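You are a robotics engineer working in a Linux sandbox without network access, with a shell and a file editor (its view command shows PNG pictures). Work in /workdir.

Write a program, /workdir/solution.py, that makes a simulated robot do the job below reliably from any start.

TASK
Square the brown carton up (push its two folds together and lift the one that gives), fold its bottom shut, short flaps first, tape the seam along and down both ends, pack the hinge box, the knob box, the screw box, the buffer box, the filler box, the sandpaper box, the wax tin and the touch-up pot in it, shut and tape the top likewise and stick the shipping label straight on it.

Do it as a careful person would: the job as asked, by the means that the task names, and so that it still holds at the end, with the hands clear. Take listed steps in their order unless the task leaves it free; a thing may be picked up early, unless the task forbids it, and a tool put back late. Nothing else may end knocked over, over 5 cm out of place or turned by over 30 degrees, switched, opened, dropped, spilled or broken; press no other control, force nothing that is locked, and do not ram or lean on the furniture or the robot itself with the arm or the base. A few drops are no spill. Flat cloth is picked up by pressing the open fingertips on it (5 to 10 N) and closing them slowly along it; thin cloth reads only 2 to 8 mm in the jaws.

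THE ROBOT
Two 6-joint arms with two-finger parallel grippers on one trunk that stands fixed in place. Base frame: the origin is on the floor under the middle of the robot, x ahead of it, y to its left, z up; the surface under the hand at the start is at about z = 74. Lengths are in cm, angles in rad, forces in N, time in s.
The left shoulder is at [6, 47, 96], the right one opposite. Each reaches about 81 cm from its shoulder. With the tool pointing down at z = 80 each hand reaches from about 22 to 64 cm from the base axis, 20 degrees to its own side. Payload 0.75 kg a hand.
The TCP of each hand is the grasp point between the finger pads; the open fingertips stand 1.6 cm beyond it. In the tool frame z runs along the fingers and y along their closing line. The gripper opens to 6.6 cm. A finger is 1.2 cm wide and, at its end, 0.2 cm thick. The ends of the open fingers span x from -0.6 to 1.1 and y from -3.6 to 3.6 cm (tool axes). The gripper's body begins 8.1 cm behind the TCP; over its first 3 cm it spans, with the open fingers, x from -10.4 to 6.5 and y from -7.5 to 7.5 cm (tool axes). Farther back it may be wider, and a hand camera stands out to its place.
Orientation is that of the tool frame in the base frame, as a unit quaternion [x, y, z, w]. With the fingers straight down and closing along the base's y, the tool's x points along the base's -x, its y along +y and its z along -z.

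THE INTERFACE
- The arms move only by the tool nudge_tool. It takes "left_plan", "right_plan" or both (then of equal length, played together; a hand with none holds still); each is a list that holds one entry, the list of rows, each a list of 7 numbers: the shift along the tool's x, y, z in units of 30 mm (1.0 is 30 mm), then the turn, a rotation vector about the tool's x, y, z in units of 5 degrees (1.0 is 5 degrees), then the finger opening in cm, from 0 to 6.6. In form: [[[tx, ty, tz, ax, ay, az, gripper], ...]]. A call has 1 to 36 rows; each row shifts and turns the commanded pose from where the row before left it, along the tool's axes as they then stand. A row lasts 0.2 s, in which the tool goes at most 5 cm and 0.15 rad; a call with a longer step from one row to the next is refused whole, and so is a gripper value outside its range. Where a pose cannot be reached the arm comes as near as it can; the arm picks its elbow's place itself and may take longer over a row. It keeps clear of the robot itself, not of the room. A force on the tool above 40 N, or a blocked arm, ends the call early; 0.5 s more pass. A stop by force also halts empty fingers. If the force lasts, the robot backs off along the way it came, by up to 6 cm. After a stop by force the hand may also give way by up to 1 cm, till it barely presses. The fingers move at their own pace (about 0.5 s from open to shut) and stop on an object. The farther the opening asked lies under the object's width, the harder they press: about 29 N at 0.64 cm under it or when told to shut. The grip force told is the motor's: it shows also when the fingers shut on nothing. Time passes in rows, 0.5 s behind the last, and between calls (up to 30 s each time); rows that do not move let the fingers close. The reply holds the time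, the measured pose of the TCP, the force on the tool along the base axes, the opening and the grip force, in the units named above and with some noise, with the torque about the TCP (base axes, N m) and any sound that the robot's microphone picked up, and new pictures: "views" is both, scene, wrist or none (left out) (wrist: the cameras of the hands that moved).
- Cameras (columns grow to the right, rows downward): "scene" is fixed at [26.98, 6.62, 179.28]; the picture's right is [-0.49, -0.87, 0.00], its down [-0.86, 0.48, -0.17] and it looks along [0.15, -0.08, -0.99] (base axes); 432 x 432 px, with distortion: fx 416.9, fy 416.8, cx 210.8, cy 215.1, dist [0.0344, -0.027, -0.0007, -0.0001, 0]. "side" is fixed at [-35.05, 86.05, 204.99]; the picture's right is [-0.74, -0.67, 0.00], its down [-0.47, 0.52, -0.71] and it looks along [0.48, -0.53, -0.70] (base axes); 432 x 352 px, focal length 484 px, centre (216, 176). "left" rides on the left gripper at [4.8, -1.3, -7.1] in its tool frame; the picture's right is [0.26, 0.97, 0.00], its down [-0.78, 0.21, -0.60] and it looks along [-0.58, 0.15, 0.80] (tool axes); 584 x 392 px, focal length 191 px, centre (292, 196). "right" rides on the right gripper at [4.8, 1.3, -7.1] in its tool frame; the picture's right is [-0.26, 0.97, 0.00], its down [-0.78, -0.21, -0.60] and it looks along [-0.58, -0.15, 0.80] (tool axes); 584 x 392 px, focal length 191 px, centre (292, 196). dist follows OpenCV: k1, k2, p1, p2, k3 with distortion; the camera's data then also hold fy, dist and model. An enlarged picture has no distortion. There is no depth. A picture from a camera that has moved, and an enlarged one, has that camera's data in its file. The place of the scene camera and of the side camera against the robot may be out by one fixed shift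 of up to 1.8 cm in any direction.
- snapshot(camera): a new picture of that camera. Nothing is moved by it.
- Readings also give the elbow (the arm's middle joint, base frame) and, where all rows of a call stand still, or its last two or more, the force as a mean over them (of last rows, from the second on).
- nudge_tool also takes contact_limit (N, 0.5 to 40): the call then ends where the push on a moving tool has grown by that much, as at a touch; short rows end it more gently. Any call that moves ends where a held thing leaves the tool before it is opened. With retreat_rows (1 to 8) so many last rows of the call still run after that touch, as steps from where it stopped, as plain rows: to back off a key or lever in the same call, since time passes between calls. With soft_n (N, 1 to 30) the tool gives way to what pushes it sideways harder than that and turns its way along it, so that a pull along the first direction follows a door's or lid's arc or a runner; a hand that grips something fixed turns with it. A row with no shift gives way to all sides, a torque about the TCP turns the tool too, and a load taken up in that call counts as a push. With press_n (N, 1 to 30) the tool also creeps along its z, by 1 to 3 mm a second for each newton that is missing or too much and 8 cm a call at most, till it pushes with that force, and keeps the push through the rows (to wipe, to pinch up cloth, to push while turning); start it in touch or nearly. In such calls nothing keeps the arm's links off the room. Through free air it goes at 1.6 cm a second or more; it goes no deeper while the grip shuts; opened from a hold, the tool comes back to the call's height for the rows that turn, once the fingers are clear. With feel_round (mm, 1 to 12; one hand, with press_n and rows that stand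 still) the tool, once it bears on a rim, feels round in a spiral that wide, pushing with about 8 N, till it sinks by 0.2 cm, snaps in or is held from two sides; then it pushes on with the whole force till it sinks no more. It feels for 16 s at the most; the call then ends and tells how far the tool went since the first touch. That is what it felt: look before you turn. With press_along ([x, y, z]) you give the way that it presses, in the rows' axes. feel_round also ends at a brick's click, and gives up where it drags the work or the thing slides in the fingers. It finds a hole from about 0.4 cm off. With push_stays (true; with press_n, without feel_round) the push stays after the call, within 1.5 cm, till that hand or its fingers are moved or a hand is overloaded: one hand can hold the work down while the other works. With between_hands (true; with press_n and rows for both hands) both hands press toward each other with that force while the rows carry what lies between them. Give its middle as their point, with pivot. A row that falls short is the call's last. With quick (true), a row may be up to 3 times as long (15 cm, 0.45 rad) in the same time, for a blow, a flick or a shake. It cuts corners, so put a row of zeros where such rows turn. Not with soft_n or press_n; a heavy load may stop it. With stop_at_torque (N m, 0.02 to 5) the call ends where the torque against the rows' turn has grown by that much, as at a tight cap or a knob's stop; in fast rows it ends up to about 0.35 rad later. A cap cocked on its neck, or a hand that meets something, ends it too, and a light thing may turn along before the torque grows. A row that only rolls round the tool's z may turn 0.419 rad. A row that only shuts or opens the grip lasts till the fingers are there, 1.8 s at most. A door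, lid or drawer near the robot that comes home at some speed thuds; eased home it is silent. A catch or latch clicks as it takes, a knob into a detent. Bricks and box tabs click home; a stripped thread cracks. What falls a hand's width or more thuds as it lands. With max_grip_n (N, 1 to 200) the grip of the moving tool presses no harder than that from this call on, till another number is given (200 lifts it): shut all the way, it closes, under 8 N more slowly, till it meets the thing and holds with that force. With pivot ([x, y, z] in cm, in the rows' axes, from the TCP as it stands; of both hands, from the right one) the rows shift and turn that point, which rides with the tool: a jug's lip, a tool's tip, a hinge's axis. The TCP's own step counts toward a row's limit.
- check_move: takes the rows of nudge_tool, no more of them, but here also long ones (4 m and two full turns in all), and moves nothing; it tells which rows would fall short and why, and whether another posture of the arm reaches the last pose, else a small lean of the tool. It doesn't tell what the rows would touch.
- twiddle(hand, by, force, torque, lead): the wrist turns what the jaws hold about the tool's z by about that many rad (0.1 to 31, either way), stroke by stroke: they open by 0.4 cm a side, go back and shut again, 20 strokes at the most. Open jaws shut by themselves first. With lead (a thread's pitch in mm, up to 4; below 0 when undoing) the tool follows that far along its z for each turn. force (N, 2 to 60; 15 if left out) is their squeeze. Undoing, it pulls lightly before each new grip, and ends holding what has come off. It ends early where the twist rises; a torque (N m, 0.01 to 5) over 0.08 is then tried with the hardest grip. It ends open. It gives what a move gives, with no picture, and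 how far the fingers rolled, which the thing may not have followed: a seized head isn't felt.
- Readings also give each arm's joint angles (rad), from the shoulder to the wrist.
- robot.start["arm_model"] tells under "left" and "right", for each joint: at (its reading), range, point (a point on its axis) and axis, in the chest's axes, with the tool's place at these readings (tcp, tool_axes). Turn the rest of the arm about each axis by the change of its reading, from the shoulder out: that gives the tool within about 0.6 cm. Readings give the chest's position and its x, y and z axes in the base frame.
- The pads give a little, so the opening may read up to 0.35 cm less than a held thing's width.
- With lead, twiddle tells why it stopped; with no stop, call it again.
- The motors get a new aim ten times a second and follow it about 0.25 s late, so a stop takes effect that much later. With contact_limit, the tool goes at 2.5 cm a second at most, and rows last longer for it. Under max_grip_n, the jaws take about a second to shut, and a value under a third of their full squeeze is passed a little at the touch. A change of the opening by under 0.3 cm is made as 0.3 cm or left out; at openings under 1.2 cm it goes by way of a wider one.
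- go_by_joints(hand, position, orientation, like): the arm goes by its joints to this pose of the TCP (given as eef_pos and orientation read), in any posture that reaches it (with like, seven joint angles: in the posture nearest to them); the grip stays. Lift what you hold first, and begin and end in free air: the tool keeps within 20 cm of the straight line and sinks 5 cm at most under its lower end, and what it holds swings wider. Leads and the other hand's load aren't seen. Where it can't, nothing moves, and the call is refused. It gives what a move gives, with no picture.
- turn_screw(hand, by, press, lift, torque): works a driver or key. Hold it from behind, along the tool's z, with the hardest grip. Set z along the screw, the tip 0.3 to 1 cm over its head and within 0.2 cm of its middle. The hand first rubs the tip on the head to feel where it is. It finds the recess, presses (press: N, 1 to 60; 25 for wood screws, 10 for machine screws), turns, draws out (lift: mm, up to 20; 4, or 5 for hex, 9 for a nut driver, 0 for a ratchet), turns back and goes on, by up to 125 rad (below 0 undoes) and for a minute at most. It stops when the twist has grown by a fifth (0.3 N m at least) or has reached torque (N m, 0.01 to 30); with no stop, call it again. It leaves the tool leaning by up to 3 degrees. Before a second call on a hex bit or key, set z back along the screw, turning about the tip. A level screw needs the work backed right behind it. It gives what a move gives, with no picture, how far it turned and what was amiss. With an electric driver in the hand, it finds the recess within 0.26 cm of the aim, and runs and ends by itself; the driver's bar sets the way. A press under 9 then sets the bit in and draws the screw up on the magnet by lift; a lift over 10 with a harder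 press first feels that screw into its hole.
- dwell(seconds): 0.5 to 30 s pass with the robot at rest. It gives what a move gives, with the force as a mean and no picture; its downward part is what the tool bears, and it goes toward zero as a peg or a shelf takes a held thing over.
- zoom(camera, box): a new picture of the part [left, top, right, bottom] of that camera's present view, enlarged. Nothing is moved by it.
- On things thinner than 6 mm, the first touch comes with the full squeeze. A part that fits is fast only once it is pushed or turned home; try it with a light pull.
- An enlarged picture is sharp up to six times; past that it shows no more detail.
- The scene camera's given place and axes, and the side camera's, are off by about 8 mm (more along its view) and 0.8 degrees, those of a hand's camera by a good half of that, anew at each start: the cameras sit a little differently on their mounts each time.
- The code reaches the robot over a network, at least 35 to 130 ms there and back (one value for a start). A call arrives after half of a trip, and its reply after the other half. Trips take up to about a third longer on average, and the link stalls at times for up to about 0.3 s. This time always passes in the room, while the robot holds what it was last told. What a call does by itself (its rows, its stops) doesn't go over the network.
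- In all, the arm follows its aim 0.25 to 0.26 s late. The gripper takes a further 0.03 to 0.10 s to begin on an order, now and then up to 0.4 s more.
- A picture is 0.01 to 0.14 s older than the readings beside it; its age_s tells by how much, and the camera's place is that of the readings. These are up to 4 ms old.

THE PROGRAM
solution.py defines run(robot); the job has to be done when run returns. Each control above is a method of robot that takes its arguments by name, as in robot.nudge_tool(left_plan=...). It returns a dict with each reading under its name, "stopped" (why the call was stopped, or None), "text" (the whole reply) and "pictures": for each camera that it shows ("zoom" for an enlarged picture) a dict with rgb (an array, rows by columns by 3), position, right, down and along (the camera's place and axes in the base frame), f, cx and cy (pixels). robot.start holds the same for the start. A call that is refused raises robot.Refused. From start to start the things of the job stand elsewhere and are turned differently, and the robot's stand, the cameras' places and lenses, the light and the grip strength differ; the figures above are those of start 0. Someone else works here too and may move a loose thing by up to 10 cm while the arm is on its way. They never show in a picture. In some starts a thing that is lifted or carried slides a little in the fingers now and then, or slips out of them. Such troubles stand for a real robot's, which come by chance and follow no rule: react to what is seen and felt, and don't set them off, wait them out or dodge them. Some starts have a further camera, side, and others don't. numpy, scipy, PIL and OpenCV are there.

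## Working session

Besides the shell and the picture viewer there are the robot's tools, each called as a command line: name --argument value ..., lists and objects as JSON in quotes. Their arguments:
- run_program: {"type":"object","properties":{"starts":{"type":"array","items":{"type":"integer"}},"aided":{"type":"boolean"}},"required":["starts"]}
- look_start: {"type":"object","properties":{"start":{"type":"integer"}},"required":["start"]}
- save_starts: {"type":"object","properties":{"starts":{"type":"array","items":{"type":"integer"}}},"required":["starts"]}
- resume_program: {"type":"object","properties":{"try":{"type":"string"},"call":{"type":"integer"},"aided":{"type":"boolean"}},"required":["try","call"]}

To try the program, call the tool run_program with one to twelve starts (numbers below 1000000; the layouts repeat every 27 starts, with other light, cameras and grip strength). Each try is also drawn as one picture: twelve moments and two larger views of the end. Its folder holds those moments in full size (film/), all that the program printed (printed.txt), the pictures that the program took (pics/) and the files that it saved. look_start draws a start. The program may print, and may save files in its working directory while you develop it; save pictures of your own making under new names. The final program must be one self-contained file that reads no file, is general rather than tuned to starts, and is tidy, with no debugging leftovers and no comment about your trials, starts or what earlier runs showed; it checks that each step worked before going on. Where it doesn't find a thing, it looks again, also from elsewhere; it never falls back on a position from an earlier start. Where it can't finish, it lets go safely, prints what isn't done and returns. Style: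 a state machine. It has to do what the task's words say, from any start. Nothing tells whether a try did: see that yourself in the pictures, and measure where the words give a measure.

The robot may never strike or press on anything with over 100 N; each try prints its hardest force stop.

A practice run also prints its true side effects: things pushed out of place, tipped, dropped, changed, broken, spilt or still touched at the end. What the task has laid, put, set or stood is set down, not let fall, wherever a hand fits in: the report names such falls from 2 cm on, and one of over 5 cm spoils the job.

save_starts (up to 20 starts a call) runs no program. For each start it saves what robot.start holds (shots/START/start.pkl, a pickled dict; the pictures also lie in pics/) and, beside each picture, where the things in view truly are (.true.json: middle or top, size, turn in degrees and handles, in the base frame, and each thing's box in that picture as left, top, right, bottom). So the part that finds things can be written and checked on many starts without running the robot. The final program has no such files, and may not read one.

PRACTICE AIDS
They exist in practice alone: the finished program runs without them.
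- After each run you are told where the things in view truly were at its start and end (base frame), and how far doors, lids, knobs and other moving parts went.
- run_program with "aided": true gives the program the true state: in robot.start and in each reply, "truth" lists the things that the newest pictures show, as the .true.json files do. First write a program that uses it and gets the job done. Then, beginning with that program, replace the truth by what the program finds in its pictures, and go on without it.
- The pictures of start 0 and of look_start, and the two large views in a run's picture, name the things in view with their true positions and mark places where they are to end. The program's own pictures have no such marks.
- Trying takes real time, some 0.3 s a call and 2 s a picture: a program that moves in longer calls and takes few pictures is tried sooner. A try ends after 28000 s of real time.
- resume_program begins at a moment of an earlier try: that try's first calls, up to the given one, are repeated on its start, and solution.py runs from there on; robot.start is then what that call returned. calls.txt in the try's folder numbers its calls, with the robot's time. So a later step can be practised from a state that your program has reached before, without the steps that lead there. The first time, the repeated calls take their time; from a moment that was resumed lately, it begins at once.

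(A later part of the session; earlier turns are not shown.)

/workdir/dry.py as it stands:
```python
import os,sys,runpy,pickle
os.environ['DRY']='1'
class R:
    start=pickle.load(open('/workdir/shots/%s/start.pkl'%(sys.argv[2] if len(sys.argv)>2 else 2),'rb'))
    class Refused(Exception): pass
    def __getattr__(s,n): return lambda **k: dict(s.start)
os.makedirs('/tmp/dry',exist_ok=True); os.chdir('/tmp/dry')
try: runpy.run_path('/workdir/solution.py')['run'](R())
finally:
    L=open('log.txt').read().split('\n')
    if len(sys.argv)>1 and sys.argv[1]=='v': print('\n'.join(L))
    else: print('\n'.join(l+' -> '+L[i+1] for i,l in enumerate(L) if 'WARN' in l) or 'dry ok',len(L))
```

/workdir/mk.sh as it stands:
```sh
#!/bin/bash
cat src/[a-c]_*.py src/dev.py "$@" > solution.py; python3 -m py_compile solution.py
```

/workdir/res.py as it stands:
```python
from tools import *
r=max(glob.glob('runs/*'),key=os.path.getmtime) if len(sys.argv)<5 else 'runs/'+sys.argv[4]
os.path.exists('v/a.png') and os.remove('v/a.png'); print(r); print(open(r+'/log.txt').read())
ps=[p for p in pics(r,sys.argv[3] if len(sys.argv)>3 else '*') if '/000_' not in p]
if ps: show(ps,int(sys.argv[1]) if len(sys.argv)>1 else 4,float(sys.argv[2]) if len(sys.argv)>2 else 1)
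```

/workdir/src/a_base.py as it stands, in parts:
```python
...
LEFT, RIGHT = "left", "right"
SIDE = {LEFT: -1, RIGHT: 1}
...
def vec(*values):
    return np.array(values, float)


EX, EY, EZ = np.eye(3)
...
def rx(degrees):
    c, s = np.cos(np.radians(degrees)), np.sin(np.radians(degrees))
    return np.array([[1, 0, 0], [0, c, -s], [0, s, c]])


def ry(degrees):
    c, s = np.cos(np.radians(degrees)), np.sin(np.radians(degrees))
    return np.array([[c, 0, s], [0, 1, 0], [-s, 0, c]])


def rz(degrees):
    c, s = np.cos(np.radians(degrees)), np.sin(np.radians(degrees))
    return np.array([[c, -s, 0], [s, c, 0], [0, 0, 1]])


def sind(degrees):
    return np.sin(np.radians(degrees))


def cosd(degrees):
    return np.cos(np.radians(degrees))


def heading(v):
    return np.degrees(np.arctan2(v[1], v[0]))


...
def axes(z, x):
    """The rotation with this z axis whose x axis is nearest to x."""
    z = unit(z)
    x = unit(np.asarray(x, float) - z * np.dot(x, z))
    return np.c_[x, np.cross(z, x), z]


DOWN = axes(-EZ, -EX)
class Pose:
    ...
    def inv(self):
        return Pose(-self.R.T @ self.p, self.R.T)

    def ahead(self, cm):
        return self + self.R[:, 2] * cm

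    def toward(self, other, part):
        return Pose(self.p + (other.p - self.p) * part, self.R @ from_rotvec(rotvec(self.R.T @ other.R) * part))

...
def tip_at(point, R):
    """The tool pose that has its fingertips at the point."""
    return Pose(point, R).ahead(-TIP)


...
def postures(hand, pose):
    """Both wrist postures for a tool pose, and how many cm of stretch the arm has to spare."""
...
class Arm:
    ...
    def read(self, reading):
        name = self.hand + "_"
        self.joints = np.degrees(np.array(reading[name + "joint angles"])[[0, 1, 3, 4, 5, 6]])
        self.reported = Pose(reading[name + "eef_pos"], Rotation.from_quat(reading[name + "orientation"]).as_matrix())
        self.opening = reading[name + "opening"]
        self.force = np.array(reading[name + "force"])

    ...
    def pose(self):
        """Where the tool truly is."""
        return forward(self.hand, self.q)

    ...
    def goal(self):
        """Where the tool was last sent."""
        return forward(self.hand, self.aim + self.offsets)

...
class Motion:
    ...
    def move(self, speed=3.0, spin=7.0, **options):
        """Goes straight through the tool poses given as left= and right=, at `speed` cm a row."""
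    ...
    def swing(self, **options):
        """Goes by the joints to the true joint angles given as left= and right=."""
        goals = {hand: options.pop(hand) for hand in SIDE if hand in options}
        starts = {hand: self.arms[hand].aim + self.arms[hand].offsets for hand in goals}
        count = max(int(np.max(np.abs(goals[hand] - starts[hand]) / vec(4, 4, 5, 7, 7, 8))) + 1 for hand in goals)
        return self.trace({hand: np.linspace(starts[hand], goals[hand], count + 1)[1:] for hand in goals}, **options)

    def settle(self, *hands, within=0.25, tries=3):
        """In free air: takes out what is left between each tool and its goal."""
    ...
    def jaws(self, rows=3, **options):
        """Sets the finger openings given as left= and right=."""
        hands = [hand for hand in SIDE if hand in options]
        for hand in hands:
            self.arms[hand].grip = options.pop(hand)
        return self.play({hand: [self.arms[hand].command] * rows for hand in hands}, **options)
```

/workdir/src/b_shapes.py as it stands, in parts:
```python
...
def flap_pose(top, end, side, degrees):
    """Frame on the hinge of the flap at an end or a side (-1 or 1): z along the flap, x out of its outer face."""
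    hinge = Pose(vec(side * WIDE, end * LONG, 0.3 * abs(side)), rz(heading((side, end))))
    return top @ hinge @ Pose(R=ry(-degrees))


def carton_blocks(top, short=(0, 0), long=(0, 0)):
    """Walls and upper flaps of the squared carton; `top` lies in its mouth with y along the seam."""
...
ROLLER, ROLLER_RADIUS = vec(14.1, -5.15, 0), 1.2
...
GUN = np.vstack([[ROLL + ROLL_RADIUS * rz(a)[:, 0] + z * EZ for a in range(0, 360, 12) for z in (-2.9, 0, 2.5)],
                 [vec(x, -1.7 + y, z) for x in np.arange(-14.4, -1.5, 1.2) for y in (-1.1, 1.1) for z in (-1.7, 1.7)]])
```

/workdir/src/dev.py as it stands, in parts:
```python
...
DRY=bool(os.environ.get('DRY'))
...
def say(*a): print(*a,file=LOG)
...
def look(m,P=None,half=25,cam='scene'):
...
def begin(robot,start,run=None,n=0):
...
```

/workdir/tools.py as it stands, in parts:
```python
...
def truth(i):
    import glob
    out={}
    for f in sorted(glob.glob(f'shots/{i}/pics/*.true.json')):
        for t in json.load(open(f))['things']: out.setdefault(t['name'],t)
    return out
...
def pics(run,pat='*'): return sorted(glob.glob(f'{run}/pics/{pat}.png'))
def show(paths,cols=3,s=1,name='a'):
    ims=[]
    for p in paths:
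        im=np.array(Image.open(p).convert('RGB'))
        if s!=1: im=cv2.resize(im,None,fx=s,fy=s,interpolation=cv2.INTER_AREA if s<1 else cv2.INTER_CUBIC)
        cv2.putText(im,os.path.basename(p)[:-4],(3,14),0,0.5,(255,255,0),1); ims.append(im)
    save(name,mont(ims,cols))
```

```bash
cd /workdir && cat > exp/g.py <<'E'
HOLD=Pose((-4.1,-1.7,-.55),axes((.8,0,-.6),(.6,0,.8)))
def gun(C,y,z,theta,x=0):
    """roller centre at (x,y,z) of C, handle theta from the vertical toward +y"""
    Rg=rx(-theta)@np.c_[-EZ,-EY,-EX]
    return C@Pose(vec(x,y,z)-Rg@ROLLER,Rg)@HOLD
def endtool(h,t): s=SIDE[h]; return axes((0,s*sind(t),-cosd(t)),(0,-s,0))
def carton(m,guess):
    if DRY: return guess
    t=m.robot.truth['brown carton']; R=rz(t['yaw']+90); R=R if R[:,0]@guess.R[:,0]>0 else R@rz(180)
    side=np.sign((guess.p-t['centre'])@R[:,0]); C=Pose(np.r_[(t['centre']+R[:,0]*8.6*side)[:2],guess.p[2]],R)
    say('   carton',C.p,heading(R[:,0])); return C
def gunfit(m):
    if DRY: return
    t=m.robot.truth['red tape gun']; T=m.arms[RIGHT].pose.inv(); c=T@t['centre']; h=T@t['handles'][0]
    say('   gun in tool: centre',c,'handle',h,'model',HOLD.inv()@vec(0,0,0),HOLD.inv()@vec(-9.3,-1.7,0),'pivot',np.degrees(np.arctan2(*(c-h)[[0,2]])))
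E
cat > exp/e16.py <<'E'
def run(robot):
    m,L,R=begin(robot,2,'037_start2',91)
    C=Pose((38.85,-9.9,92.6),rz(-10)); W=Pose((36,-10,92.6),rz(45)); c=W.p
    def hands(C,gap,t=65): return {h:C@tip_at((0,-s*(12.2+gap),-5),endtool(h,t)) for h,s in SIDE.items()}
    def through(*ws): return {h:[w[h] for w in ws] for h in SIDE}
    L.grip=R.grip=6.4
    m.world=carton_blocks(C,(90,90),(49,49))
    m.move(**through({h:a.goal+vec(0,-SIDE[h]*9,1) for h,a in m.arms.items()},hands(C+vec(0,0,6),5),hands(C,2.5)))
    m.world=None
    m.move(**hands(C,-1.2),speed=.7,free=False)
    m.move(**through(*[hands(C.toward(W,t)+vec(0,0,1.5*(0<t<1)),-1.2) for t in np.linspace(0,1,12)]),speed=1.2,free=False)
    m.move(**hands(W,3),speed=.8)
    look(m,c,30); C=carton(m,W)
    G=Pose((44.9,-46.1,76.9),rz(10)); R.grip=5; L.grip=6.6
    m.world=carton_blocks(C,(90,90),(49,49))
    g=G@Pose((-4.1,-1.7,-.55),DOWN@rz(180))
    def hold(z,y=7): return C@tip_at((0,y,z),endtool(LEFT,35))
    m.move(left=[L.goal+vec(0,0,14),hold(9)],right=R.goal+vec(0,0,14))
    m.swing(right=postures(RIGHT,g+vec(0,0,16))[0][0])
    m.move(right=g+vec(0,0,5)); m.settle(RIGHT)
    m.world=carton_blocks(C,(90,90),(90,90))
    m.move(right=g,left=hold(-1.2),speed=1,free=False)
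    m.jaws(right=0,rows=5); R.held=HOLD.inv()@GUN
    m.move(right=g+vec(-4,-1,12),speed=1,free=False)
    m.move(right=g+vec(-4,-1,24),speed=1.5,free=False)
    look(m,R.goal.p-vec(0,0,4),22); gunfit(m)
    m.swing(right=postures(RIGHT,gun(C,-21,-2,-25))[0][0],free=False); m.settle(RIGHT)
    look(m,R.goal.p-vec(0,0,4),22); gunfit(m)
    look(m,R.goal.p-vec(0,0,4),22,'side'); look(m,cam='right')
E
./mk.sh exp/g.py exp/e16.py && python3 dry.py v
```

```text
92 l tip [41.4  4.6 87.6] q [  31   36   95   83   59 -125] r tip [ 36.3 -24.4  87.6] q [   7   15  138   93   60 -150]
93 l tip [40.8  0.9 87.6] q [  35   39   91   84   56 -122] r tip [ 36.9 -20.7  87.6] q [  14   16  135   99   57 -149]
  WARN left slack -58 at 22/23 q=[  77.   25.  118.  233.   37. -212.]
94 l tip [28.2 -2.2 87.6] q [  77   25  118  233   37 -212] r tip [ 43.8 -17.8  87.6] q [  17   51   66   54  101 -127]
  WARN left slack -59 at 5/6 q=[  81.   21.  126.  234.   41. -209.]
95 l tip [25.3  0.7 87.6] q [  81   21  126  234   41 -209] r tip [ 46.7 -20.7  87.6] q [  13   56   56   53  107 -125]
  WARN left slack -168 at 9/10 q=[  69.   21.   74.  343.   54. -329.]
96 l tip [ 31.1  -5.1 101.6] q [  69   21   74  343   54 -329] r tip [ 46.7 -20.7 101.6] q [  13   47   46   60  118 -107]
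97 r tip [ 41.2 -48.5  90.8] q [ -2   4 112   0  64 168]
98 r tip [ 41.2 -48.5  79.8] q [ -2  17 119   0  44 168]
  WARN left slack -168 at 0/11 q=[  69.   21.   75.  343.   52. -329.]; left finger/flap short +1 0.1 at 10/11; left finger/flap long -1 -0.1 at 10/11; left finger/flap long +1 -0.1 at 10/11
99 l tip [31.1 -5.1 91.4] q [  69   26   86  337   38 -321] r tip [ 41.2 -48.5  74.8] q [ -2  24 120   0  35 168]
100 r tip [ 41.2 -48.5  74.8] q [ -2  24 120   0  35 168]
  WARN right held/table -4.0 at 1/13
101 r tip [ 37.2 -49.5  86.8] q [ -5   2 124   0  54 165]
102 r tip [ 37.2 -49.5  98.8] q [ -5  -8 110   0  78 165]
103 r tip [ 59.2 -31.  104.5] q [  2  28  62  42  79 -39]
```

```bash
cd /workdir && sed -i 's/def hands(C,gap,t=65): return {h:C@tip_at((0,-s\*(12.2+gap),-5)/def hands(C,gap,t=35): return {h:C@tip_at((0,-s*(12.2+gap),-3.5)/' exp/e16.py && ./mk.sh exp/g.py exp/e16.py && python3 dry.py v
```

```text
92 l tip [41.4  4.6 89.1] q [ 39  31  82  38  55 -80] r tip [ 36.3 -24.4  89.1] q [ 20   2 128  48  42 -94]
93 l tip [40.8  0.9 89.1] q [ 43  35  76  36  55 -75] r tip [ 36.9 -20.7  89.1] q [ 26   5 123  47  39 -88]
94 l tip [28.2 -2.2 89.1] q [ 72  22  98 -29  32  48] r tip [ 43.8 -17.8  89.1] q [  24   36   73   32   86 -118]
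95 l tip [25.3  0.7 89.1] q [ 74  16 108 -34  30  56] r tip [ 46.7 -20.7  89.1] q [  19   40   67   31   90 -120]
96 l tip [ 31.1  -5.1 101.6] q [ 69  21  74 -17  54  31] r tip [ 46.7 -20.7 103.1] q [  19   37   45   34  111 -107]
97 r tip [ 41.2 -48.5  90.8] q [ -2   4 112   0  64 168]
98 r tip [ 41.2 -48.5  79.8] q [ -2  17 119   0  44 168]
  WARN left finger/flap short +1 0.1 at 10/11; left finger/flap long -1 -0.1 at 10/11; left finger/flap long +1 -0.1 at 10/11
99 l tip [31.1 -5.1 91.4] q [ 69  26  86 -23  38  39] r tip [ 41.2 -48.5  74.8] q [ -2  24 120   0  35 168]
100 r tip [ 41.2 -48.5  74.8] q [ -2  24 120   0  35 168]
  WARN right held/table -4.0 at 1/13
101 r tip [ 37.2 -49.5  86.8] q [ -5   2 124   0  54 165]
102 r tip [ 37.2 -49.5  98.8] q [ -5  -8 110   0  78 165]
103 r tip [ 59.2 -31.  104.5] q [  2  28  62  42  79 -39]
```

resume_program --try "037_start2" --call 91 --aided true

```text
start 2: the program ran to its end; ended at 281 s after 22 calls; force stops 0; side effects: kit gun is still touched; picture: runs/042_start2/film.png
truly, at the start (base frame, cm): brown carton middle [41.0, -3.5, 74.2], turned -90.0 degrees; hinge box middle [37.1, 13.9, 75.8], turned -92.0 degrees; brown carton inside top [36.5, -3.5, 82.8], turned -90.0 degrees; knob box middle [27.5, 25.7, 76.0], turned 158.0 degrees; screw box middle [65.2, 21.4, 75.4], turned -83.0 degrees; buffer box middle [35.7, 29.5, 75.1], turned -169.0 degrees; filler box middle [52.3, 16.1, 75.1], turned -78.0 degrees; sandpaper box middle [47.8, 30.5, 75.2], turned -45.0 degrees; wax tin middle [61.5, -5.5, 75.3], turned -15.0 degrees; touch-up pot middle [36.5, 22.1, 76.0], turned -11.0 degrees; shipping label middle [65.5, -28.0, 81.5], turned -90.0 degrees; brown carton back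 bottom flap middle [31.6, -20.5, 75.2], turned to 0.0 degrees (shut 90.0, open 0.0); brown carton front bottom flap middle [31.6, -3.5, 74.2], turned to 0.0 degrees (shut 90.0, open 0.0); end rail middle [39.0, 42.5, 84.3], turned -90.0 degrees; brown carton left bottom flap middle [32.0, 0.0, 74.9], turned to 0.0 degrees (shut 90.0, open 0.0); brown carton back wall middle [41.0, -20.5, 75.2], turned to 178.0 degrees (shut 90.0, open 0.0)
truly, at the end (base frame, cm): brown carton middle [38.4, -5.4, 87.6], turned -51.0 degrees; hinge box middle [37.0, 14.1, 75.8], turned -91.0 degrees; brown carton inside top [45.2, 0.1, 92.1], turned -51.0 degrees; knob box middle [27.5, 25.7, 76.0], turned 158.0 degrees; screw box middle [65.2, 21.4, 75.4], turned -83.0 degrees; buffer box middle [35.7, 29.5, 75.1], turned -169.0 degrees; filler box middle [52.3, 16.1, 75.1], turned -78.0 degrees; sandpaper box middle [47.8, 30.5, 75.2], turned -45.0 degrees; wax tin middle [62.6, -4.1, 75.3], turned -29.0 degrees; touch-up pot middle [36.5, 22.1, 76.0], turned -11.0 degrees; shipping label middle [65.5, -28.0, 81.5], turned -90.0 degrees; red tape gun middle [50.5, -34.5, 101.0], turned 134.0 degrees; brown carton front bottom flap middle [40.9, -3.3, 95.6], turned to 48.8 degrees (shut 90.0, open 0.0); brown carton left bottom flap middle [40.3, 5.8, 92.3], turned to 90.0 degrees (shut 90.0, open 0.0); brown carton left wall middle [37.7, 9.3, 87.6], turned to 87.7 degrees (shut 90.0, open 0.0); brown carton front top flap middle [38.5, -5.3, 78.3], turned to 0.9 degrees (shut 90.0, open 0.0)
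truly, parts that move: brown carton back bottom flap turns from 90 (shut) to 0 (open) degrees: 0 at the start, 0 to 49.3 on the way, 48.9 at the end; brown carton front bottom flap turns from 90 (shut) to 0 (open) degrees: 0 at the start, 0 to 49.2 on the way, 48.8 at the end; brown carton left bottom flap turns from 90 (shut) to 0 (open) degrees: 0 at the start, 0 to 90.2 on the way, 90 at the end; brown carton back wall turns from 90 (shut) to 0 (open) degrees: 178 at the start, 90.1 to 178 on the way, 90.1 at the end; brown carton right bottom flap turns from 90 (shut) to 0 (open) degrees: 89.4 at the start, 89.2 to 89.4 on the way, 89.2 at the end; brown carton right wall turns from 90 (shut) to 0 (open) degrees: 89.9 at the start, 87.7 to 89.9 on the way, 87.7 at the end; brown carton left wall turns from 90 (shut) to 0 (open) degrees: 89.9 at the start, 87.7 to 89.9 on the way, 87.7 at the end; brown carton right top flap turns from 90 (shut) to 0 (open) degrees: -0 at the start, -0 to -0 on the way, -0 at the end
```

```bash
cd /workdir && python3 res.py 3 1
```

```text
runs/042_start2
92 232.2  l tip [41.6 4.7 89.2] err [0.2 0.1 0.1] F [2 0 3] g 6.35 r tip [36. -24.3 89.1] err [-0.3 0.1 0. ] F [1 -1 2] g 6.35
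93 234.1  l tip [42.6 2.9 88.5] err [1.8 1.9 -0.5] F [-5 24 0] g 6.35 r tip [37.5 -22.1 88.8] err [0.5 -1.3 -0.3] F [-8 -20 1] g 6.35
94 239.3  l tip [28.5 -2. 89.1] err [0.2 0.2 0. ] F [-2 7 0] g 6.35 r tip [44.1 -17.9 89.3] err [0.3 -0.1 0.2] F [-8 -3 0] g 6.35
95 241.2  l tip [25.4 0.9 88.9] err [0.2 0.2 -0.2] F [2 -8 -2] g 6.35 r tip [46.9 -20.6 89.2] err [0.2 0.1 0.1] F [-9 -3 0] g 6.35
    front bottom flap 49 | left bottom flap 90 | left wall 88 | right bottom flap 89 | right wall 88 brown carton [38.4, -5.4, 87.6] yaw -51.0 tilt 90
   carton [ 31.72 -10.81  92.6 ] 39.0
97 243.6  l tip [27.2 -5.5 101.6] err [-0.1 -0.1 -0. ] F [-2 8 -2] g 6.35 r tip [46.7 -20.6 103.3] err [-0. 0.1 0.2] F [-12 -2 -4] g 4.97
99 258.2  r tip [41. -48.4 90.3] err [-0.1 0.1 -0.5] F [5 0 -2] g 4.97
100 259.7  r tip [40.9 -48.2 79.5] err [-0.2 0.2 -0.3] F [2 -1 2] g 4.97
101 260.7  r tip [41.3 -48.5 79.8] err [0.2 -0.1 0. ] F [-6 0 2] g 4.97
102 263.5  l tip [27.6 -5.4 91.4] err [0.3 -0. -0. ] F [0 -2 3] g 6.35 r tip [41.1 -48.2 74.7] err [-0. 0.2 -0.1] F [1 0 2] g 4.97
103 265.4  r tip [41.1 -48.2 74.6] err [-0. 0.3 -0.1] F [1 -1 7] g 2.21 left_mean force: [-0.09, -1.32, 3.07] right_mean force: [1.0, -0.87, 5.94]
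104 268.6  r tip [36.9 -49.5 86.4] err [-0.3 -0. -0.4] F [3 0 -8] g 2.20
105 270.9  r tip [37. -49.7 98.3] err [-0.2 -0.3 -0.5] F [1 0 -8] g 2.20
    front bottom flap 49 | front top flap 1 | left bottom flap 90 | left wall 88 brown carton [38.4, -5.4, 87.6] yaw -51.0 tilt 90 red tape gun [39.8, -46.8, 96.8] yaw 10.0 tilt 52
   gun in tool: centre [ 3.31 -2.38  3.08] handle [-2.56 -0.74 -4.17] model [ 2.9  -1.7   2.95] [-2.68  0.   -4.49] pivot 39.00050546318042
107 277.1  r tip [52.5 -34.4 104. ] err [-0.1 -0.2 -0.5] F [-8 0 -6] g 2.20
108 278.1  r tip [52.6 -34.2 104. ] err [-0. -0.1 -0.4] F [-7 0 -6] g 2.20
109 279.2  r tip [52.6 -34.3 104.2] err [0. -0.1 -0.3] F [1 -1 -7] g 2.20
110 280.2  r tip [52.6 -34.2 104.5] err [0. 0. 0.] F [2 0 -7] g 2.20
    front bottom flap 49 | front top flap 1 | left bottom flap 90 | left wall 88 brown carton [38.4, -5.4, 87.6] yaw -51.0 tilt 90 red tape gun [50.4, -34.5, 101.0] yaw 135.0 tilt 88
   gun in tool: centre [ 3.75 -0.47  3.36] handle [-2.25  1.21 -3.85] model [ 2.9  -1.7   2.95] [-2.68  0.   -4.49] pivot 39.761599351400534
    front bottom flap 49 | front top flap 1 | left bottom flap 90 | left wall 88 brown carton [38.4, -5.4, 87.6] yaw -51.0 tilt 90 red tape gun [50.4, -34.5, 101.0] yaw 135.0 tilt 88
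    front bottom flap 49 | front top flap 1 | left bottom flap 90 | left wall 88 brown carton [38.4, -5.4, 87.6] yaw -51.0 tilt 90 red tape gun [50.5, -34.5, 101.0] yaw 134.0 tilt 88
```

View /workdir/v/a.png

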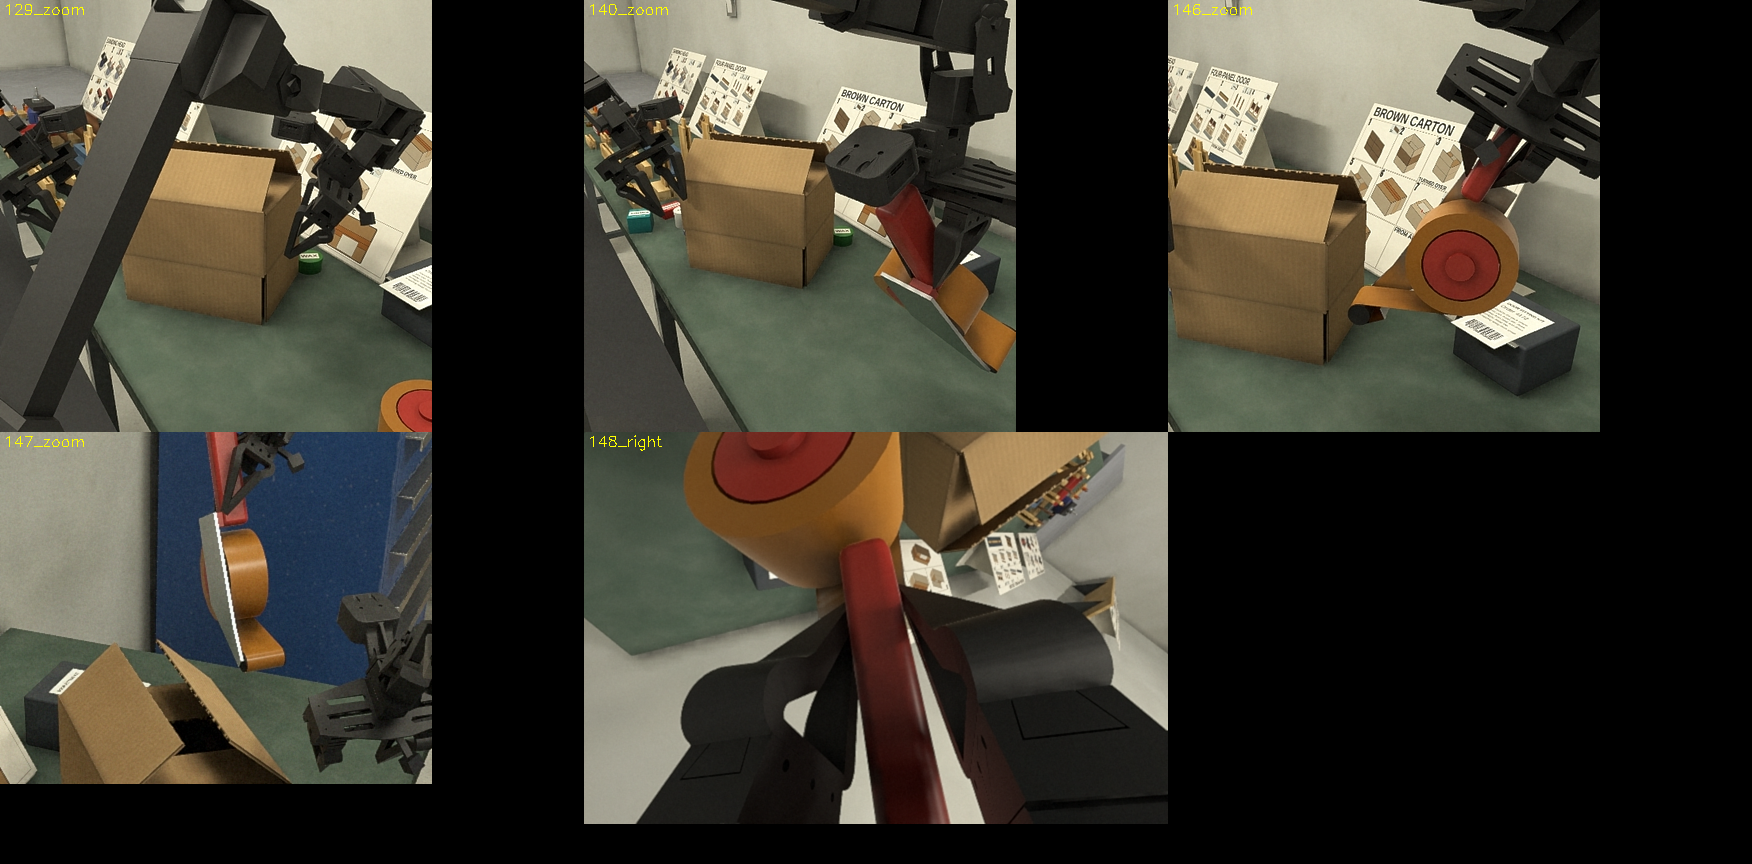

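```bash
cd /workdir && python3 - <<'E'
s=open('exp/e16.py').read()
s=s.replace("""    m.move(**hands(C,-1.2),speed=.7,free=False)
    m.move(**through(*[hands(C.toward(W,t)+vec(0,0,1.5*(0<t<1)),-1.2) for t in np.linspace(0,1,12)]),speed=1.2,free=False)
""","""    m.move(**hands(C,-.3),speed=.7,free=False)
    for t0 in np.arange(0,1,.2):
        look(m,c,25)
        m.move(**through(*[hands(C.toward(W,t0+t),-.3) for t in (.05,.1,.15,.2)]),speed=1.2,free=False)
""")
open('exp/e16.py','w').write(s)
s=open('exp/g.py').read()
s=s.replace("HOLD=Pose((-4.1,-1.7,-.55),axes((.8,0,-.6),(.6,0,.8)))","HOLD=Pose((-4.6,-1.7,-.7),axes((.78,0,-.625),(.6,0,.8)))")
open('exp/g.py','w').write(s)
E
./mk.sh exp/g.py exp/e16.py && python3 dry.py
```

```text
  WARN left finger/flap short +1 0.1 at 10/11; left finger/flap long -1 -0.1 at 10/11; left finger/flap long +1 -0.1 at 10/11 -> 103 l tip [31.1 -5.1 91.4] q [ 69  26  86 -23  38  39] r tip [ 41.2 -48.5  74.8] q [ -2  24 120   0  35 168]
  WARN right held/table -4.0 at 3/13 -> 105 r tip [ 37.2 -49.5  86.8] q [ -5   2 124   0  54 165] 19
```

```bash
cd /workdir && sed -i 's/def carton(m,guess):/def carton(m,guess,side=1):/; s/side=np.sign((guess.p-t\[.centre.\])@R\[:,0\]); //' exp/g.py && ./mk.sh exp/g.py exp/e16.py && grep -n "side" exp/g.py
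```

```text
7:def carton(m,guess,side=1):
10:    C=Pose(np.r_[(t['centre']+R[:,0]*8.6*side)[:2],guess.p[2]],R)
```

resume_program --try "037_start2" --call 91 --aided true

```text
start 2: the program ran to its end; ended at 290 s after 33 calls; force stops 0; side effects: kit carton back bottom is still touched; kit carton front bottom is still touched; kit gun is still touched; picture: runs/043_start2/film.png
truly, at the start (base frame, cm): brown carton middle [41.0, -3.5, 74.2], turned -90.0 degrees; hinge box middle [37.1, 13.9, 75.8], turned -92.0 degrees; brown carton inside top [36.5, -3.5, 82.8], turned -90.0 degrees; knob box middle [27.5, 25.7, 76.0], turned 158.0 degrees; screw box middle [65.2, 21.4, 75.4], turned -83.0 degrees; buffer box middle [35.7, 29.5, 75.1], turned -169.0 degrees; filler box middle [52.3, 16.1, 75.1], turned -78.0 degrees; sandpaper box middle [47.8, 30.5, 75.2], turned -45.0 degrees; wax tin middle [61.5, -5.5, 75.3], turned -15.0 degrees; touch-up pot middle [36.5, 22.1, 76.0], turned -11.0 degrees; shipping label middle [65.5, -28.0, 81.5], turned -90.0 degrees; brown carton back bottom flap middle [31.6, -20.5, 75.2], turned to 0.0 degrees (shut 90.0, open 0.0); brown carton front bottom flap middle [31.6, -3.5, 74.2], turned to 0.0 degrees (shut 90.0, open 0.0); end rail middle [39.0, 42.5, 84.3], turned -90.0 degrees; brown carton left bottom flap middle [32.0, 0.0, 74.9], turned to 0.0 degrees (shut 90.0, open 0.0); brown carton back wall middle [41.0, -20.5, 75.2], turned to 178.0 degrees (shut 90.0, open 0.0)
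truly, at the end (base frame, cm): brown carton middle [37.7, -8.2, 87.6], turned -45.0 degrees; hinge box middle [37.1, 13.9, 75.8], turned -92.0 degrees; brown carton inside top [43.8, -2.0, 92.1], turned -45.0 degrees; knob box middle [27.5, 25.7, 76.0], turned 158.0 degrees; screw box middle [65.2, 21.4, 75.4], turned -83.0 degrees; buffer box middle [35.7, 29.5, 75.1], turned -169.0 degrees; filler box middle [52.3, 16.1, 75.1], turned -78.0 degrees; sandpaper box middle [47.8, 30.5, 75.2], turned -45.0 degrees; wax tin middle [61.5, -5.5, 75.3], turned -15.0 degrees; touch-up pot middle [36.5, 22.1, 76.0], turned -11.0 degrees; shipping label middle [65.5, -28.0, 81.5], turned -90.0 degrees; brown carton left bottom flap middle [38.3, 3.2, 92.3], turned to 90.0 degrees (shut 90.0, open 0.0); red tape gun middle [63.6, -23.9, 101.1], turned 137.0 degrees; brown carton left wall middle [35.4, 6.3, 87.6], turned to 87.7 degrees (shut 90.0, open 0.0); brown carton front bottom flap middle [40.7, -5.1, 92.7], turned to 90.3 degrees (shut 90.0, open 0.0); brown carton back bottom flap middle [47.3, 0.6, 92.7], turned to 90.3 degrees (shut 90.0, open 0.0)
truly, parts that move: brown carton back bottom flap turns from 90 (shut) to 0 (open) degrees: 0 at the start, 0 to 90.3 on the way, 90.3 at the end; brown carton front bottom flap turns from 90 (shut) to 0 (open) degrees: 0 at the start, 0 to 90.3 on the way, 90.3 at the end; brown carton left bottom flap turns from 90 (shut) to 0 (open) degrees: 0 at the start, 0 to 90.2 on the way, 90 at the end; brown carton back wall turns from 90 (shut) to 0 (open) degrees: 178 at the start, 90.1 to 178 on the way, 90.1 at the end; brown carton right bottom flap turns from 90 (shut) to 0 (open) degrees: 89.4 at the start, 89.4 to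 89.4 on the way, 89.4 at the end; brown carton right wall turns from 90 (shut) to 0 (open) degrees: 89.9 at the start, 87.7 to 89.9 on the way, 87.7 at the end; brown carton left wall turns from 90 (shut) to 0 (open) degrees: 89.9 at the start, 87.7 to 89.9 on the way, 87.7 at the end; brown carton right top flap turns from 90 (shut) to 0 (open) degrees: -0 at the start, -0 to -0 on the way, -0 at the end
```

```bash
cd /workdir && python3 res.py 5 .7 '*zoom' | sed 's/ bottom flap//g; s/brown carton//'
```

```text
runs/043_start2
92 232.2  l tip [41.6 4.7 89.2] err [0.2 0.1 0.1] F [2 0 3] g 6.35 r tip [36. -24.3 89.1] err [-0.3 0.1 0. ] F [1 -1 2] g 6.35
93 233.7  l tip [41.9 2.7 88.9] err [1. 0.8 -0.2] F [-6 16 0] g 6.35 r tip [37.1 -22.3 89. ] err [0.3 -0.7 -0.1] F [-7 -12 1] g 6.35
    left 90 | left top flap -0 | left wall 88 | right 89 | right wall 88  [30.7, -8.0, 87.6] yaw -98.0 tilt 90
95 235.3  l tip [39.1 3.1 88.7] err [1. 1.1 -0.4] F [7 3 -2] g 6.35 r tip [38.9 -22.5 89. ] err [0.4 -0.7 -0. ] F [-6 -10 0] g 6.35
    left 90 | left top flap -0 | left wall 88 | right 89 | right wall 88  [31.6, -9.6, 87.6] yaw -87.0 tilt 90
97 236.9  l tip [35.9 2.6 88.5] err [0.7 0.9 -0.6] F [4 4 -2] g 6.35 r tip [40.9 -22.6 88.9] err [0.7 -1. -0.1] F [-4 -13 0] g 6.35
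    left 90 | left top flap -0 | left wall 88 | right 89 | right wall 88  [33.1, -10.8, 87.6] yaw -76.0 tilt 90
99 238.6  l tip [32.7 1.6 88.5] err [0.2 0.6 -0.6] F [3 0 -1] g 6.35 r tip [42.7 -22. 89. ] err [0.8 -1.1 -0.1] F [-5 -9 0] g 6.35
    left 90 | left top flap -0 | left wall 88 | right 89 | right wall 88  [34.8, -11.0, 87.6] yaw -65.0 tilt 90
101 240.4  l tip [29.9 0.3 88.5] err [-0. 0.4 -0.6] F [-4 9 -3] g 6.35 r tip [44.2 -20.8 89.1] err [0.9 -0.9 0. ] F [-4 -8 -1] g 6.35
    left 90 | left top flap -0 | left wall 88 | right 89 | right wall 88  [36.7, -9.9, 87.6] yaw -54.0 tilt 90
103 242.0  l tip [27.3 -1.4 88.8] err [-0.2 0.2 -0.3] F [-6 11 0] g 6.35 r tip [45.4 -19.4 89.1] err [0.9 -1. 0. ] F [-3 -8 0] g 6.35
104 243.6  l tip [25.4 0.9 88.9] err [0.2 0.1 -0.2] F [3 -8 0] g 6.35 r tip [46.8 -20.6 89.2] err [0.1 0.1 0.1] F [-9 -3 -1] g 6.35
    left 90 | left top flap 0 | left wall 88 | right 89 | right wall 88  [37.7, -8.2, 87.6] yaw -45.0 tilt 90
   carton [43.78 -2.12 92.6 ] 45.0
106 246.8  l tip [38.8 2.7 101.8] err [-0. -0.1 0.2] F [-4 6 -2] g 6.35 r tip [46.9 -20.7 103.2] err [0.1 0. 0.1] F [-11 -3 -5] g 4.97
108 261.3  r tip [41. -48.3 90.3] err [-0.1 0.2 -0.4] F [7 0 0] g 4.97
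109 262.8  r tip [41. -48.2 79.8] err [-0.2 0.2 0. ] F [2 0 3] g 4.97
110 263.9  r tip [41.6 -48.3 79.6] err [0.4 0.1 -0.1] F [-5 0 1] g 4.97
111 264.9  r tip [40.8 -48.5 79.6] err [-0.3 0. -0.2] F [6 0 -3] g 4.97
112 265.9  r tip [41.4 -48.5 79.9] err [0.2 -0. 0.2] F [-1 -2 -3] g 4.97
113 268.8  l tip [39.2 2.6 93. ] err [0.3 -0.2 1.6] F [-2 0 15] g 6.44 r tip [41.1 -48.3 74.5] err [-0. 0.2 -0.2] F [1 0 3] g 4.97
114 270.6  r tip [41.2 -48.3 74.5] err [0. 0.2 -0.2] F [0 1 4] g 2.21 left_mean force: [-2.28, 1.54, 14.82] right_mean force: [0.68, -0.17, 3.14]
115 273.9  r tip [36.8 -49.4 86.1] err [-0.4 0. -0.7] F [3 1 -8] g 2.20
116 276.1  r tip [37. -49.8 98.1] err [-0.2 -0.3 -0.7] F [1 0 -9] g 2.20
    back 90 | front 90 | left 90 | left wall 88  [37.7, -8.2, 87.6] yaw -45.0 tilt 90 red tape gun [39.8, -46.8, 96.7] yaw 10.0 tilt 52
   gun in tool: centre [ 3.34 -2.44  2.94] handle [-2.57 -0.76 -4.27] model [ 3.42 -1.7   3.15] [-2.39  0.   -4.11] pivot 39.35809601049773
  WARN right slack -17 at 23/24 q=[  9.  56.  11.  39.  89. -19.]
119 287.2  r tip [65.5 -23.7 103.5] err [-0.1 -0.3 -0.8] F [-9 -1 -6] g 2.20
120 288.2  r tip [65.1 -23.5 102.3] err [-0.4 0. -2. ] F [3 -1 -3] g 2.20
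121 289.3  r tip [65.5 -23.3 104.4] err [-0.1 0.1 0.1] F [-4 0 -4] g 2.20
    back 90 | front 90 | left 90 | left wall 88  [37.7, -8.2, 87.6] yaw -45.0 tilt 90 red tape gun [63.6, -23.9, 101.1] yaw 137.0 tilt 89
   gun in tool: centre [ 3.49 -0.5   3.14] handle [-2.43  1.16 -4.13] model [ 3.42 -1.7   3.15] [-2.39  0.   -4.11] pivot 39.190239563048834
    back 90 | front 90 | left 90 | left wall 88  [37.7, -8.2, 87.6] yaw -45.0 tilt 90 red tape gun [63.6, -23.9, 101.1] yaw 137.0 tilt 89
    back 90 | front 90 | left 90 | left wall 88  [37.7, -8.2, 87.6] yaw -45.0 tilt 90 red tape gun [63.6, -23.9, 101.1] yaw 137.0 tilt 89
```

View /workdir/v/a.png

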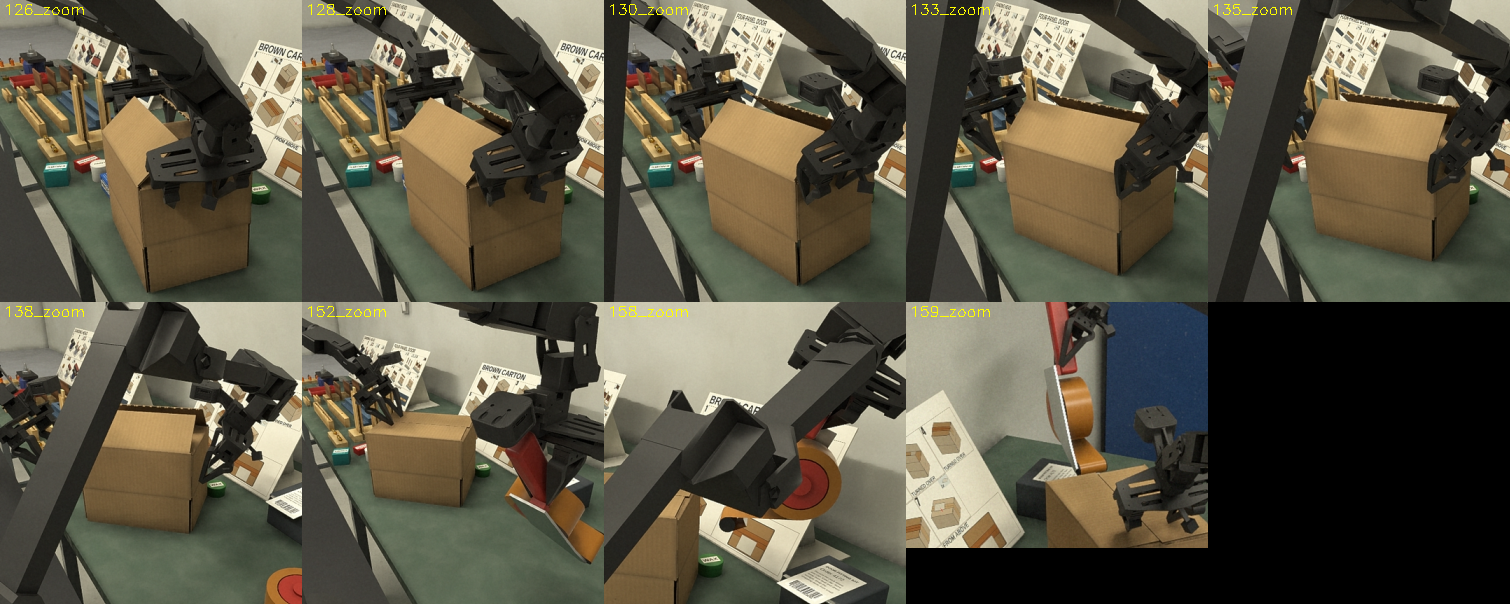

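```bash
cd /workdir && python3 -c "
from tools import *
P=pics('runs/043_start2','*zoom')
show([P[0],P[2],P[4]],3,1.4)"; cat runs/026_start2/log.txt | cut -c1-230
```

```text
([array([  33.42,   50.81,   97.79,  118.47,   73.78, -152.74]), array([ 33.42,  50.81,  97.79, -61.53, -73.78,  27.26])], np.float64(16.450067014104775))
([array([  -1.82,   44.31,  117.96,   89.22,   90.25, -162.28]), array([ -1.82,  44.31, 117.96, -90.78, -90.25,  17.72])], np.float64(24.400987162788958))
57 135.3  l tip [41.4 2.7 85.4] err [0.2 -0.2 0.6] F [-4 4 4] g 6.43 r tip [41. -27.3 85.3] err [0.2 0.2 0.6] F [-4 -1 3] g 6.41
58 136.4  l tip [41.4 2.7 85. ] err [0.2 -0.2 0.3] F [-5 3 4] g 6.43 r tip [40.9 -27.3 84.8] err [0.1 0.2 0.1] F [-2 2 4] g 6.41
59 137.4  l tip [41.1 2.9 84.7] err [-0.1 -0. 0. ] F [1 -2 2] g 6.43
60 139.3  l tip [42.9 0.4 84.6] err [1.6 1.7 -0.1] F [-7 31 8] g 6.44 r tip [42. -24.9 85. ] err [1.2 -1.6 0.3] F [-7 -27 8] g 6.41
    left bottom flap -0 | left top flap -0 | left wall 89 | right top flap -0 | right wall 88 brown carton [42.3, -11.8, 74.2] yaw -92.0 tilt 0
62 141.5  l tip [41.8 2.1 93.2] err [1.6 1.6 -1. ] F [7 19 -6] g 6.41 r tip [40.9 -23.2 94. ] err [1. -1.7 -0.2] F [5 -25 -5] g 6.39
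    left bottom flap -0 | left top flap -0 | left wall 89 | right top flap -0 | right wall 89 brown carton [41.0, -10.3, 83.0] yaw -93.0 tilt 1
64 146.0  l tip [44.3 2.1 92.2] err [1.9 1.6 0.2] F [-5 22 3] g 6.44 r tip [43. -23.1 92.2] err [1. -1.5 0.2] F [-6 -20 1] g 6.43
    left bottom flap -0 | left top flap -0 | left wall 96 | right top flap -0 | right wall 96 brown carton [32.1, -10.3, 92.9] yaw -95.0 tilt 89
66 148.2  l tip [44.6 2.2 87.7] err [2.1 1.7 0.2] F [-4 24 4] g 6.44 r tip [43. -22.9 87.8] err [1. -1.4 0.3] F [-6 -21 1] g 6.43
    left bottom flap -0 | left top flap -0 | left wall 98 | right top flap -0 | right wall 98 brown carton [32.3, -10.4, 88.4] yaw -96.0 tilt 89
68 150.6  l tip [42.5 5.4 87.7] err [0. -0.3 0.2] F [6 -5 -5] g 6.43 r tip [41.9 -26.5 87.7] err [0. 0.3 0.2] F [2 0 -2] g 6.41
    left bottom flap -0 | left top flap -0 | left wall 91 | right bottom flap -0 | right wall 91 brown carton [31.0, -9.5, 87.6] yaw -93.0 tilt 90
```

View /workdir/v/a.png

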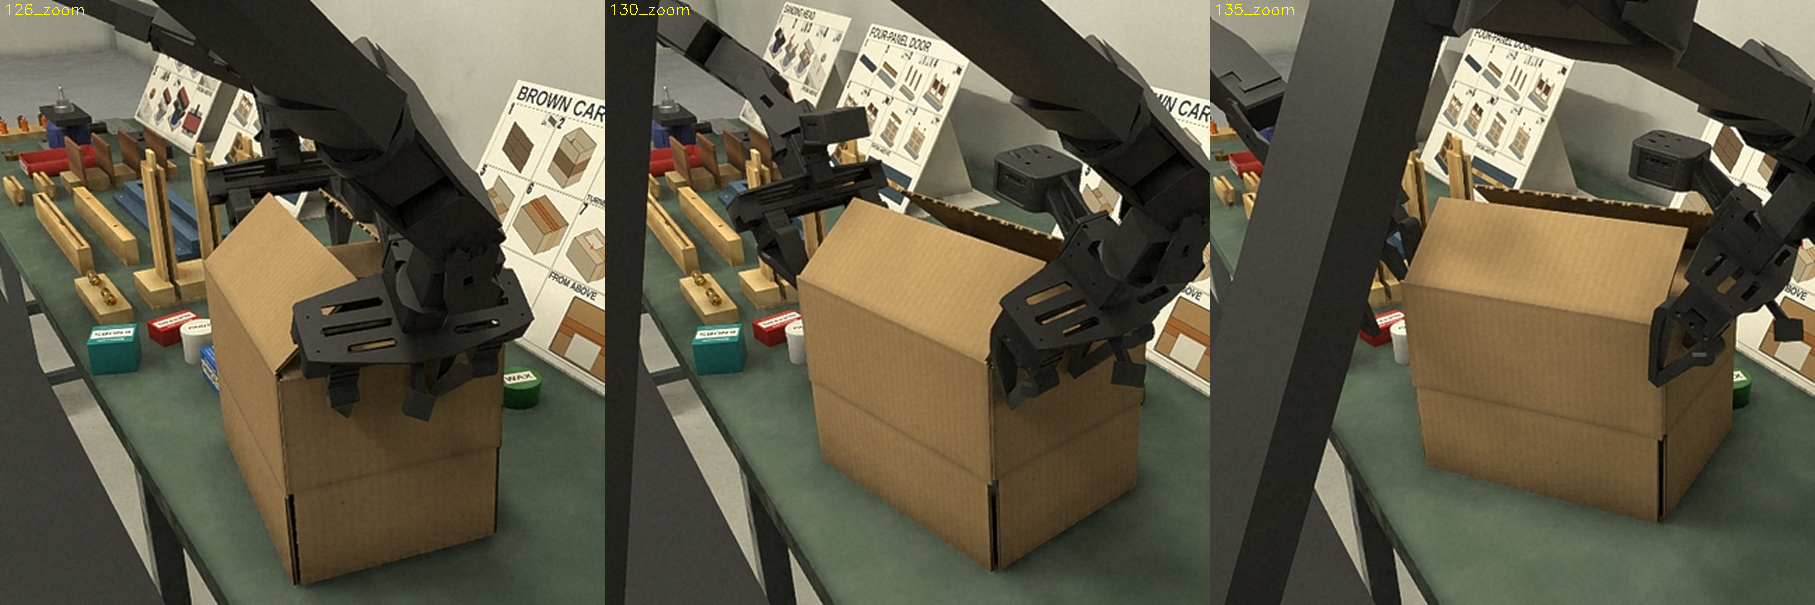

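```bash
cd /workdir && cat > exp/e17.py <<'E'
def run(robot):
    m,L,R=begin(robot,2,'025_start2',56)
    W=Pose((36,-10,92.6),rz(45)); c=W.p
    S=Pose((41-5.05,-15.6,90.7-8.65),rz(-1)@ry(-90))
    pinch=Pose((8.65,1,6.8),endtool(LEFT,40))
    mid=Pose((0,0,-5.05))
    m.world=carton_blocks(S)
    L.grip=4
    m.move(right=[R.goal+vec(0,-10,5),Pose((35,-42,100),DOWN)])
    m.swing(left=postures(LEFT,(S@pinch).ahead(-8)+vec(0,0,6))[0][0])
    m.move(left=(S@pinch).ahead(-6)); m.settle(LEFT)
    m.move(left=S@pinch,speed=1.5)
    m.jaws(left=0,rows=4); m.world=None
    look(m,c,28)
    A=S@mid+vec(0,0,10); B=W@mid+vec(0,0,5)
    def at(M): return M@mid.inv()@pinch
    m.move(left=at(A),speed=1.5,free=False)
    look(m,c,28)
    m.move(left=[at(A.toward(B,t)) for t in np.linspace(.1,1,10)],speed=2,spin=5,free=False)
    look(m,c,28); say(m.robot.truth['brown carton'])
    m.move(left=W@pinch,speed=1,free=False)
    look(m,c,28)
    m.jaws(left=3)
    m.move(left=L.goal.ahead(-6))
    look(m,c,28); carton(m,W)
E
./mk.sh exp/g.py exp/e17.py && python3 dry.py v
```

```text
57 r tip [ 35.  -42.   98.4] q [ 10 -11 114   0  77  10]
58 l tip [ 24.3 -10.3  96.7] q [  87   34  100 -124   60   53]
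  WARN left rail/slab -0.2 at 2/3
59 l tip [ 25.8 -11.6  90.7] q [  85   44   96 -128   62   59]
  WARN left camera/flap long +1 -0.1 at 3/4
60 l tip [ 30.4 -15.5  90.7] q [  81   50   82 -129   55   55]
61 l tip [ 30.4 -15.5  90.7] q [  81   50   82 -129   55   55]
62 l tip [ 30.4 -15.5 100.7] q [  81   38   83 -122   48   43]
63 l tip [ 42.1  -3.9 103.2] q [ 57  27  64 -10  50  16]
Traceback (most recent call last):
  File "/workdir/dry.py", line 8, in <module>
    try: runpy.run_path('/workdir/solution.py')['run'](R())
         ~~~~~~~~~~~~~~~~~~~~~~~~~~~~~~~~~~~~~~~~~~~~~^^^^^
  File "/workdir/solution.py", line 590, in run
    look(m,c,28); say(m.robot.truth['brown carton'])
                      ~~~~~~~~~~~~~^^^^^^^^^^^^^^^^
KeyError: 'brown carton'
```

```bash
cd /workdir && sed -i 's/pinch=Pose((8.65,1,6.8),endtool(LEFT,40))/pinch=Pose((8.65,1,7.4),endtool(LEFT,35))/; s/ahead(-6)); m.settle/ahead(-4.5)); m.settle/; s/; say(m.robot.truth\[.brown carton.\])//' exp/e17.py && ./mk.sh exp/g.py exp/e17.py && python3 dry.py v
```

```text
57 r tip [ 35.  -42.   98.4] q [ 10 -11 114   0  77  10]
  WARN left finger/flap long +1 0.6 at 20/24
58 l tip [ 23.4 -10.7  96.7] q [  90   36   95 -116   64   48]
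  WARN left rail/slab -0.3 at 2/3
59 l tip [ 26.2 -12.8  90.7] q [  87   47   88 -120   64   53]
60 l tip [ 29.9 -15.4  90.7] q [  83   51   79 -121   58   49]
61 l tip [ 29.9 -15.4  90.7] q [  83   51   79 -121   58   49]
62 l tip [ 29.9 -15.4 100.7] q [  83   40   79 -114   53   37]
63 l tip [ 42.1  -3.8 103.7] q [57 30 55 -8 61 14]
64 l tip [42.1 -3.8 98.7] q [57 30 65 -9 51 15]
65 l tip [42.1 -3.8 98.7] q [57 30 65 -9 51 15]
66 l tip [ 39.6  -1.4 103.6] q [58 22 69 -9 55 16]
```

```bash
cd /workdir && python3 - <<'E'
s=open('exp/e17.py').read()
s=s.replace("    mid=","    bent=flap_pose(Pose(),0,1,-12)@flap_pose(Pose(),0,1,0).inv()@pinch; pinch=Pose(pinch.p,bent.R)\n    mid=")
s=s.replace("mid.inv()@pinch","mid.inv()@bent").replace("m.move(left=W@pinch,speed=1,free=False)","m.move(left=W@bent,speed=1,free=False)")
s=s.replace("m.move(left=(S@pinch).ahead(-4.5)); m.settle","m.move(left=S@pinch+vec(-4,2,0.3)); m.settle")
s=s.replace("m.jaws(left=3)","m.move(left=W@pinch,speed=1,free=False); m.jaws(left=3)")
open('exp/e17.py','w').write(s)
E
./mk.sh exp/g.py exp/e17.py && python3 dry.py
```

```text
dry ok 12
```

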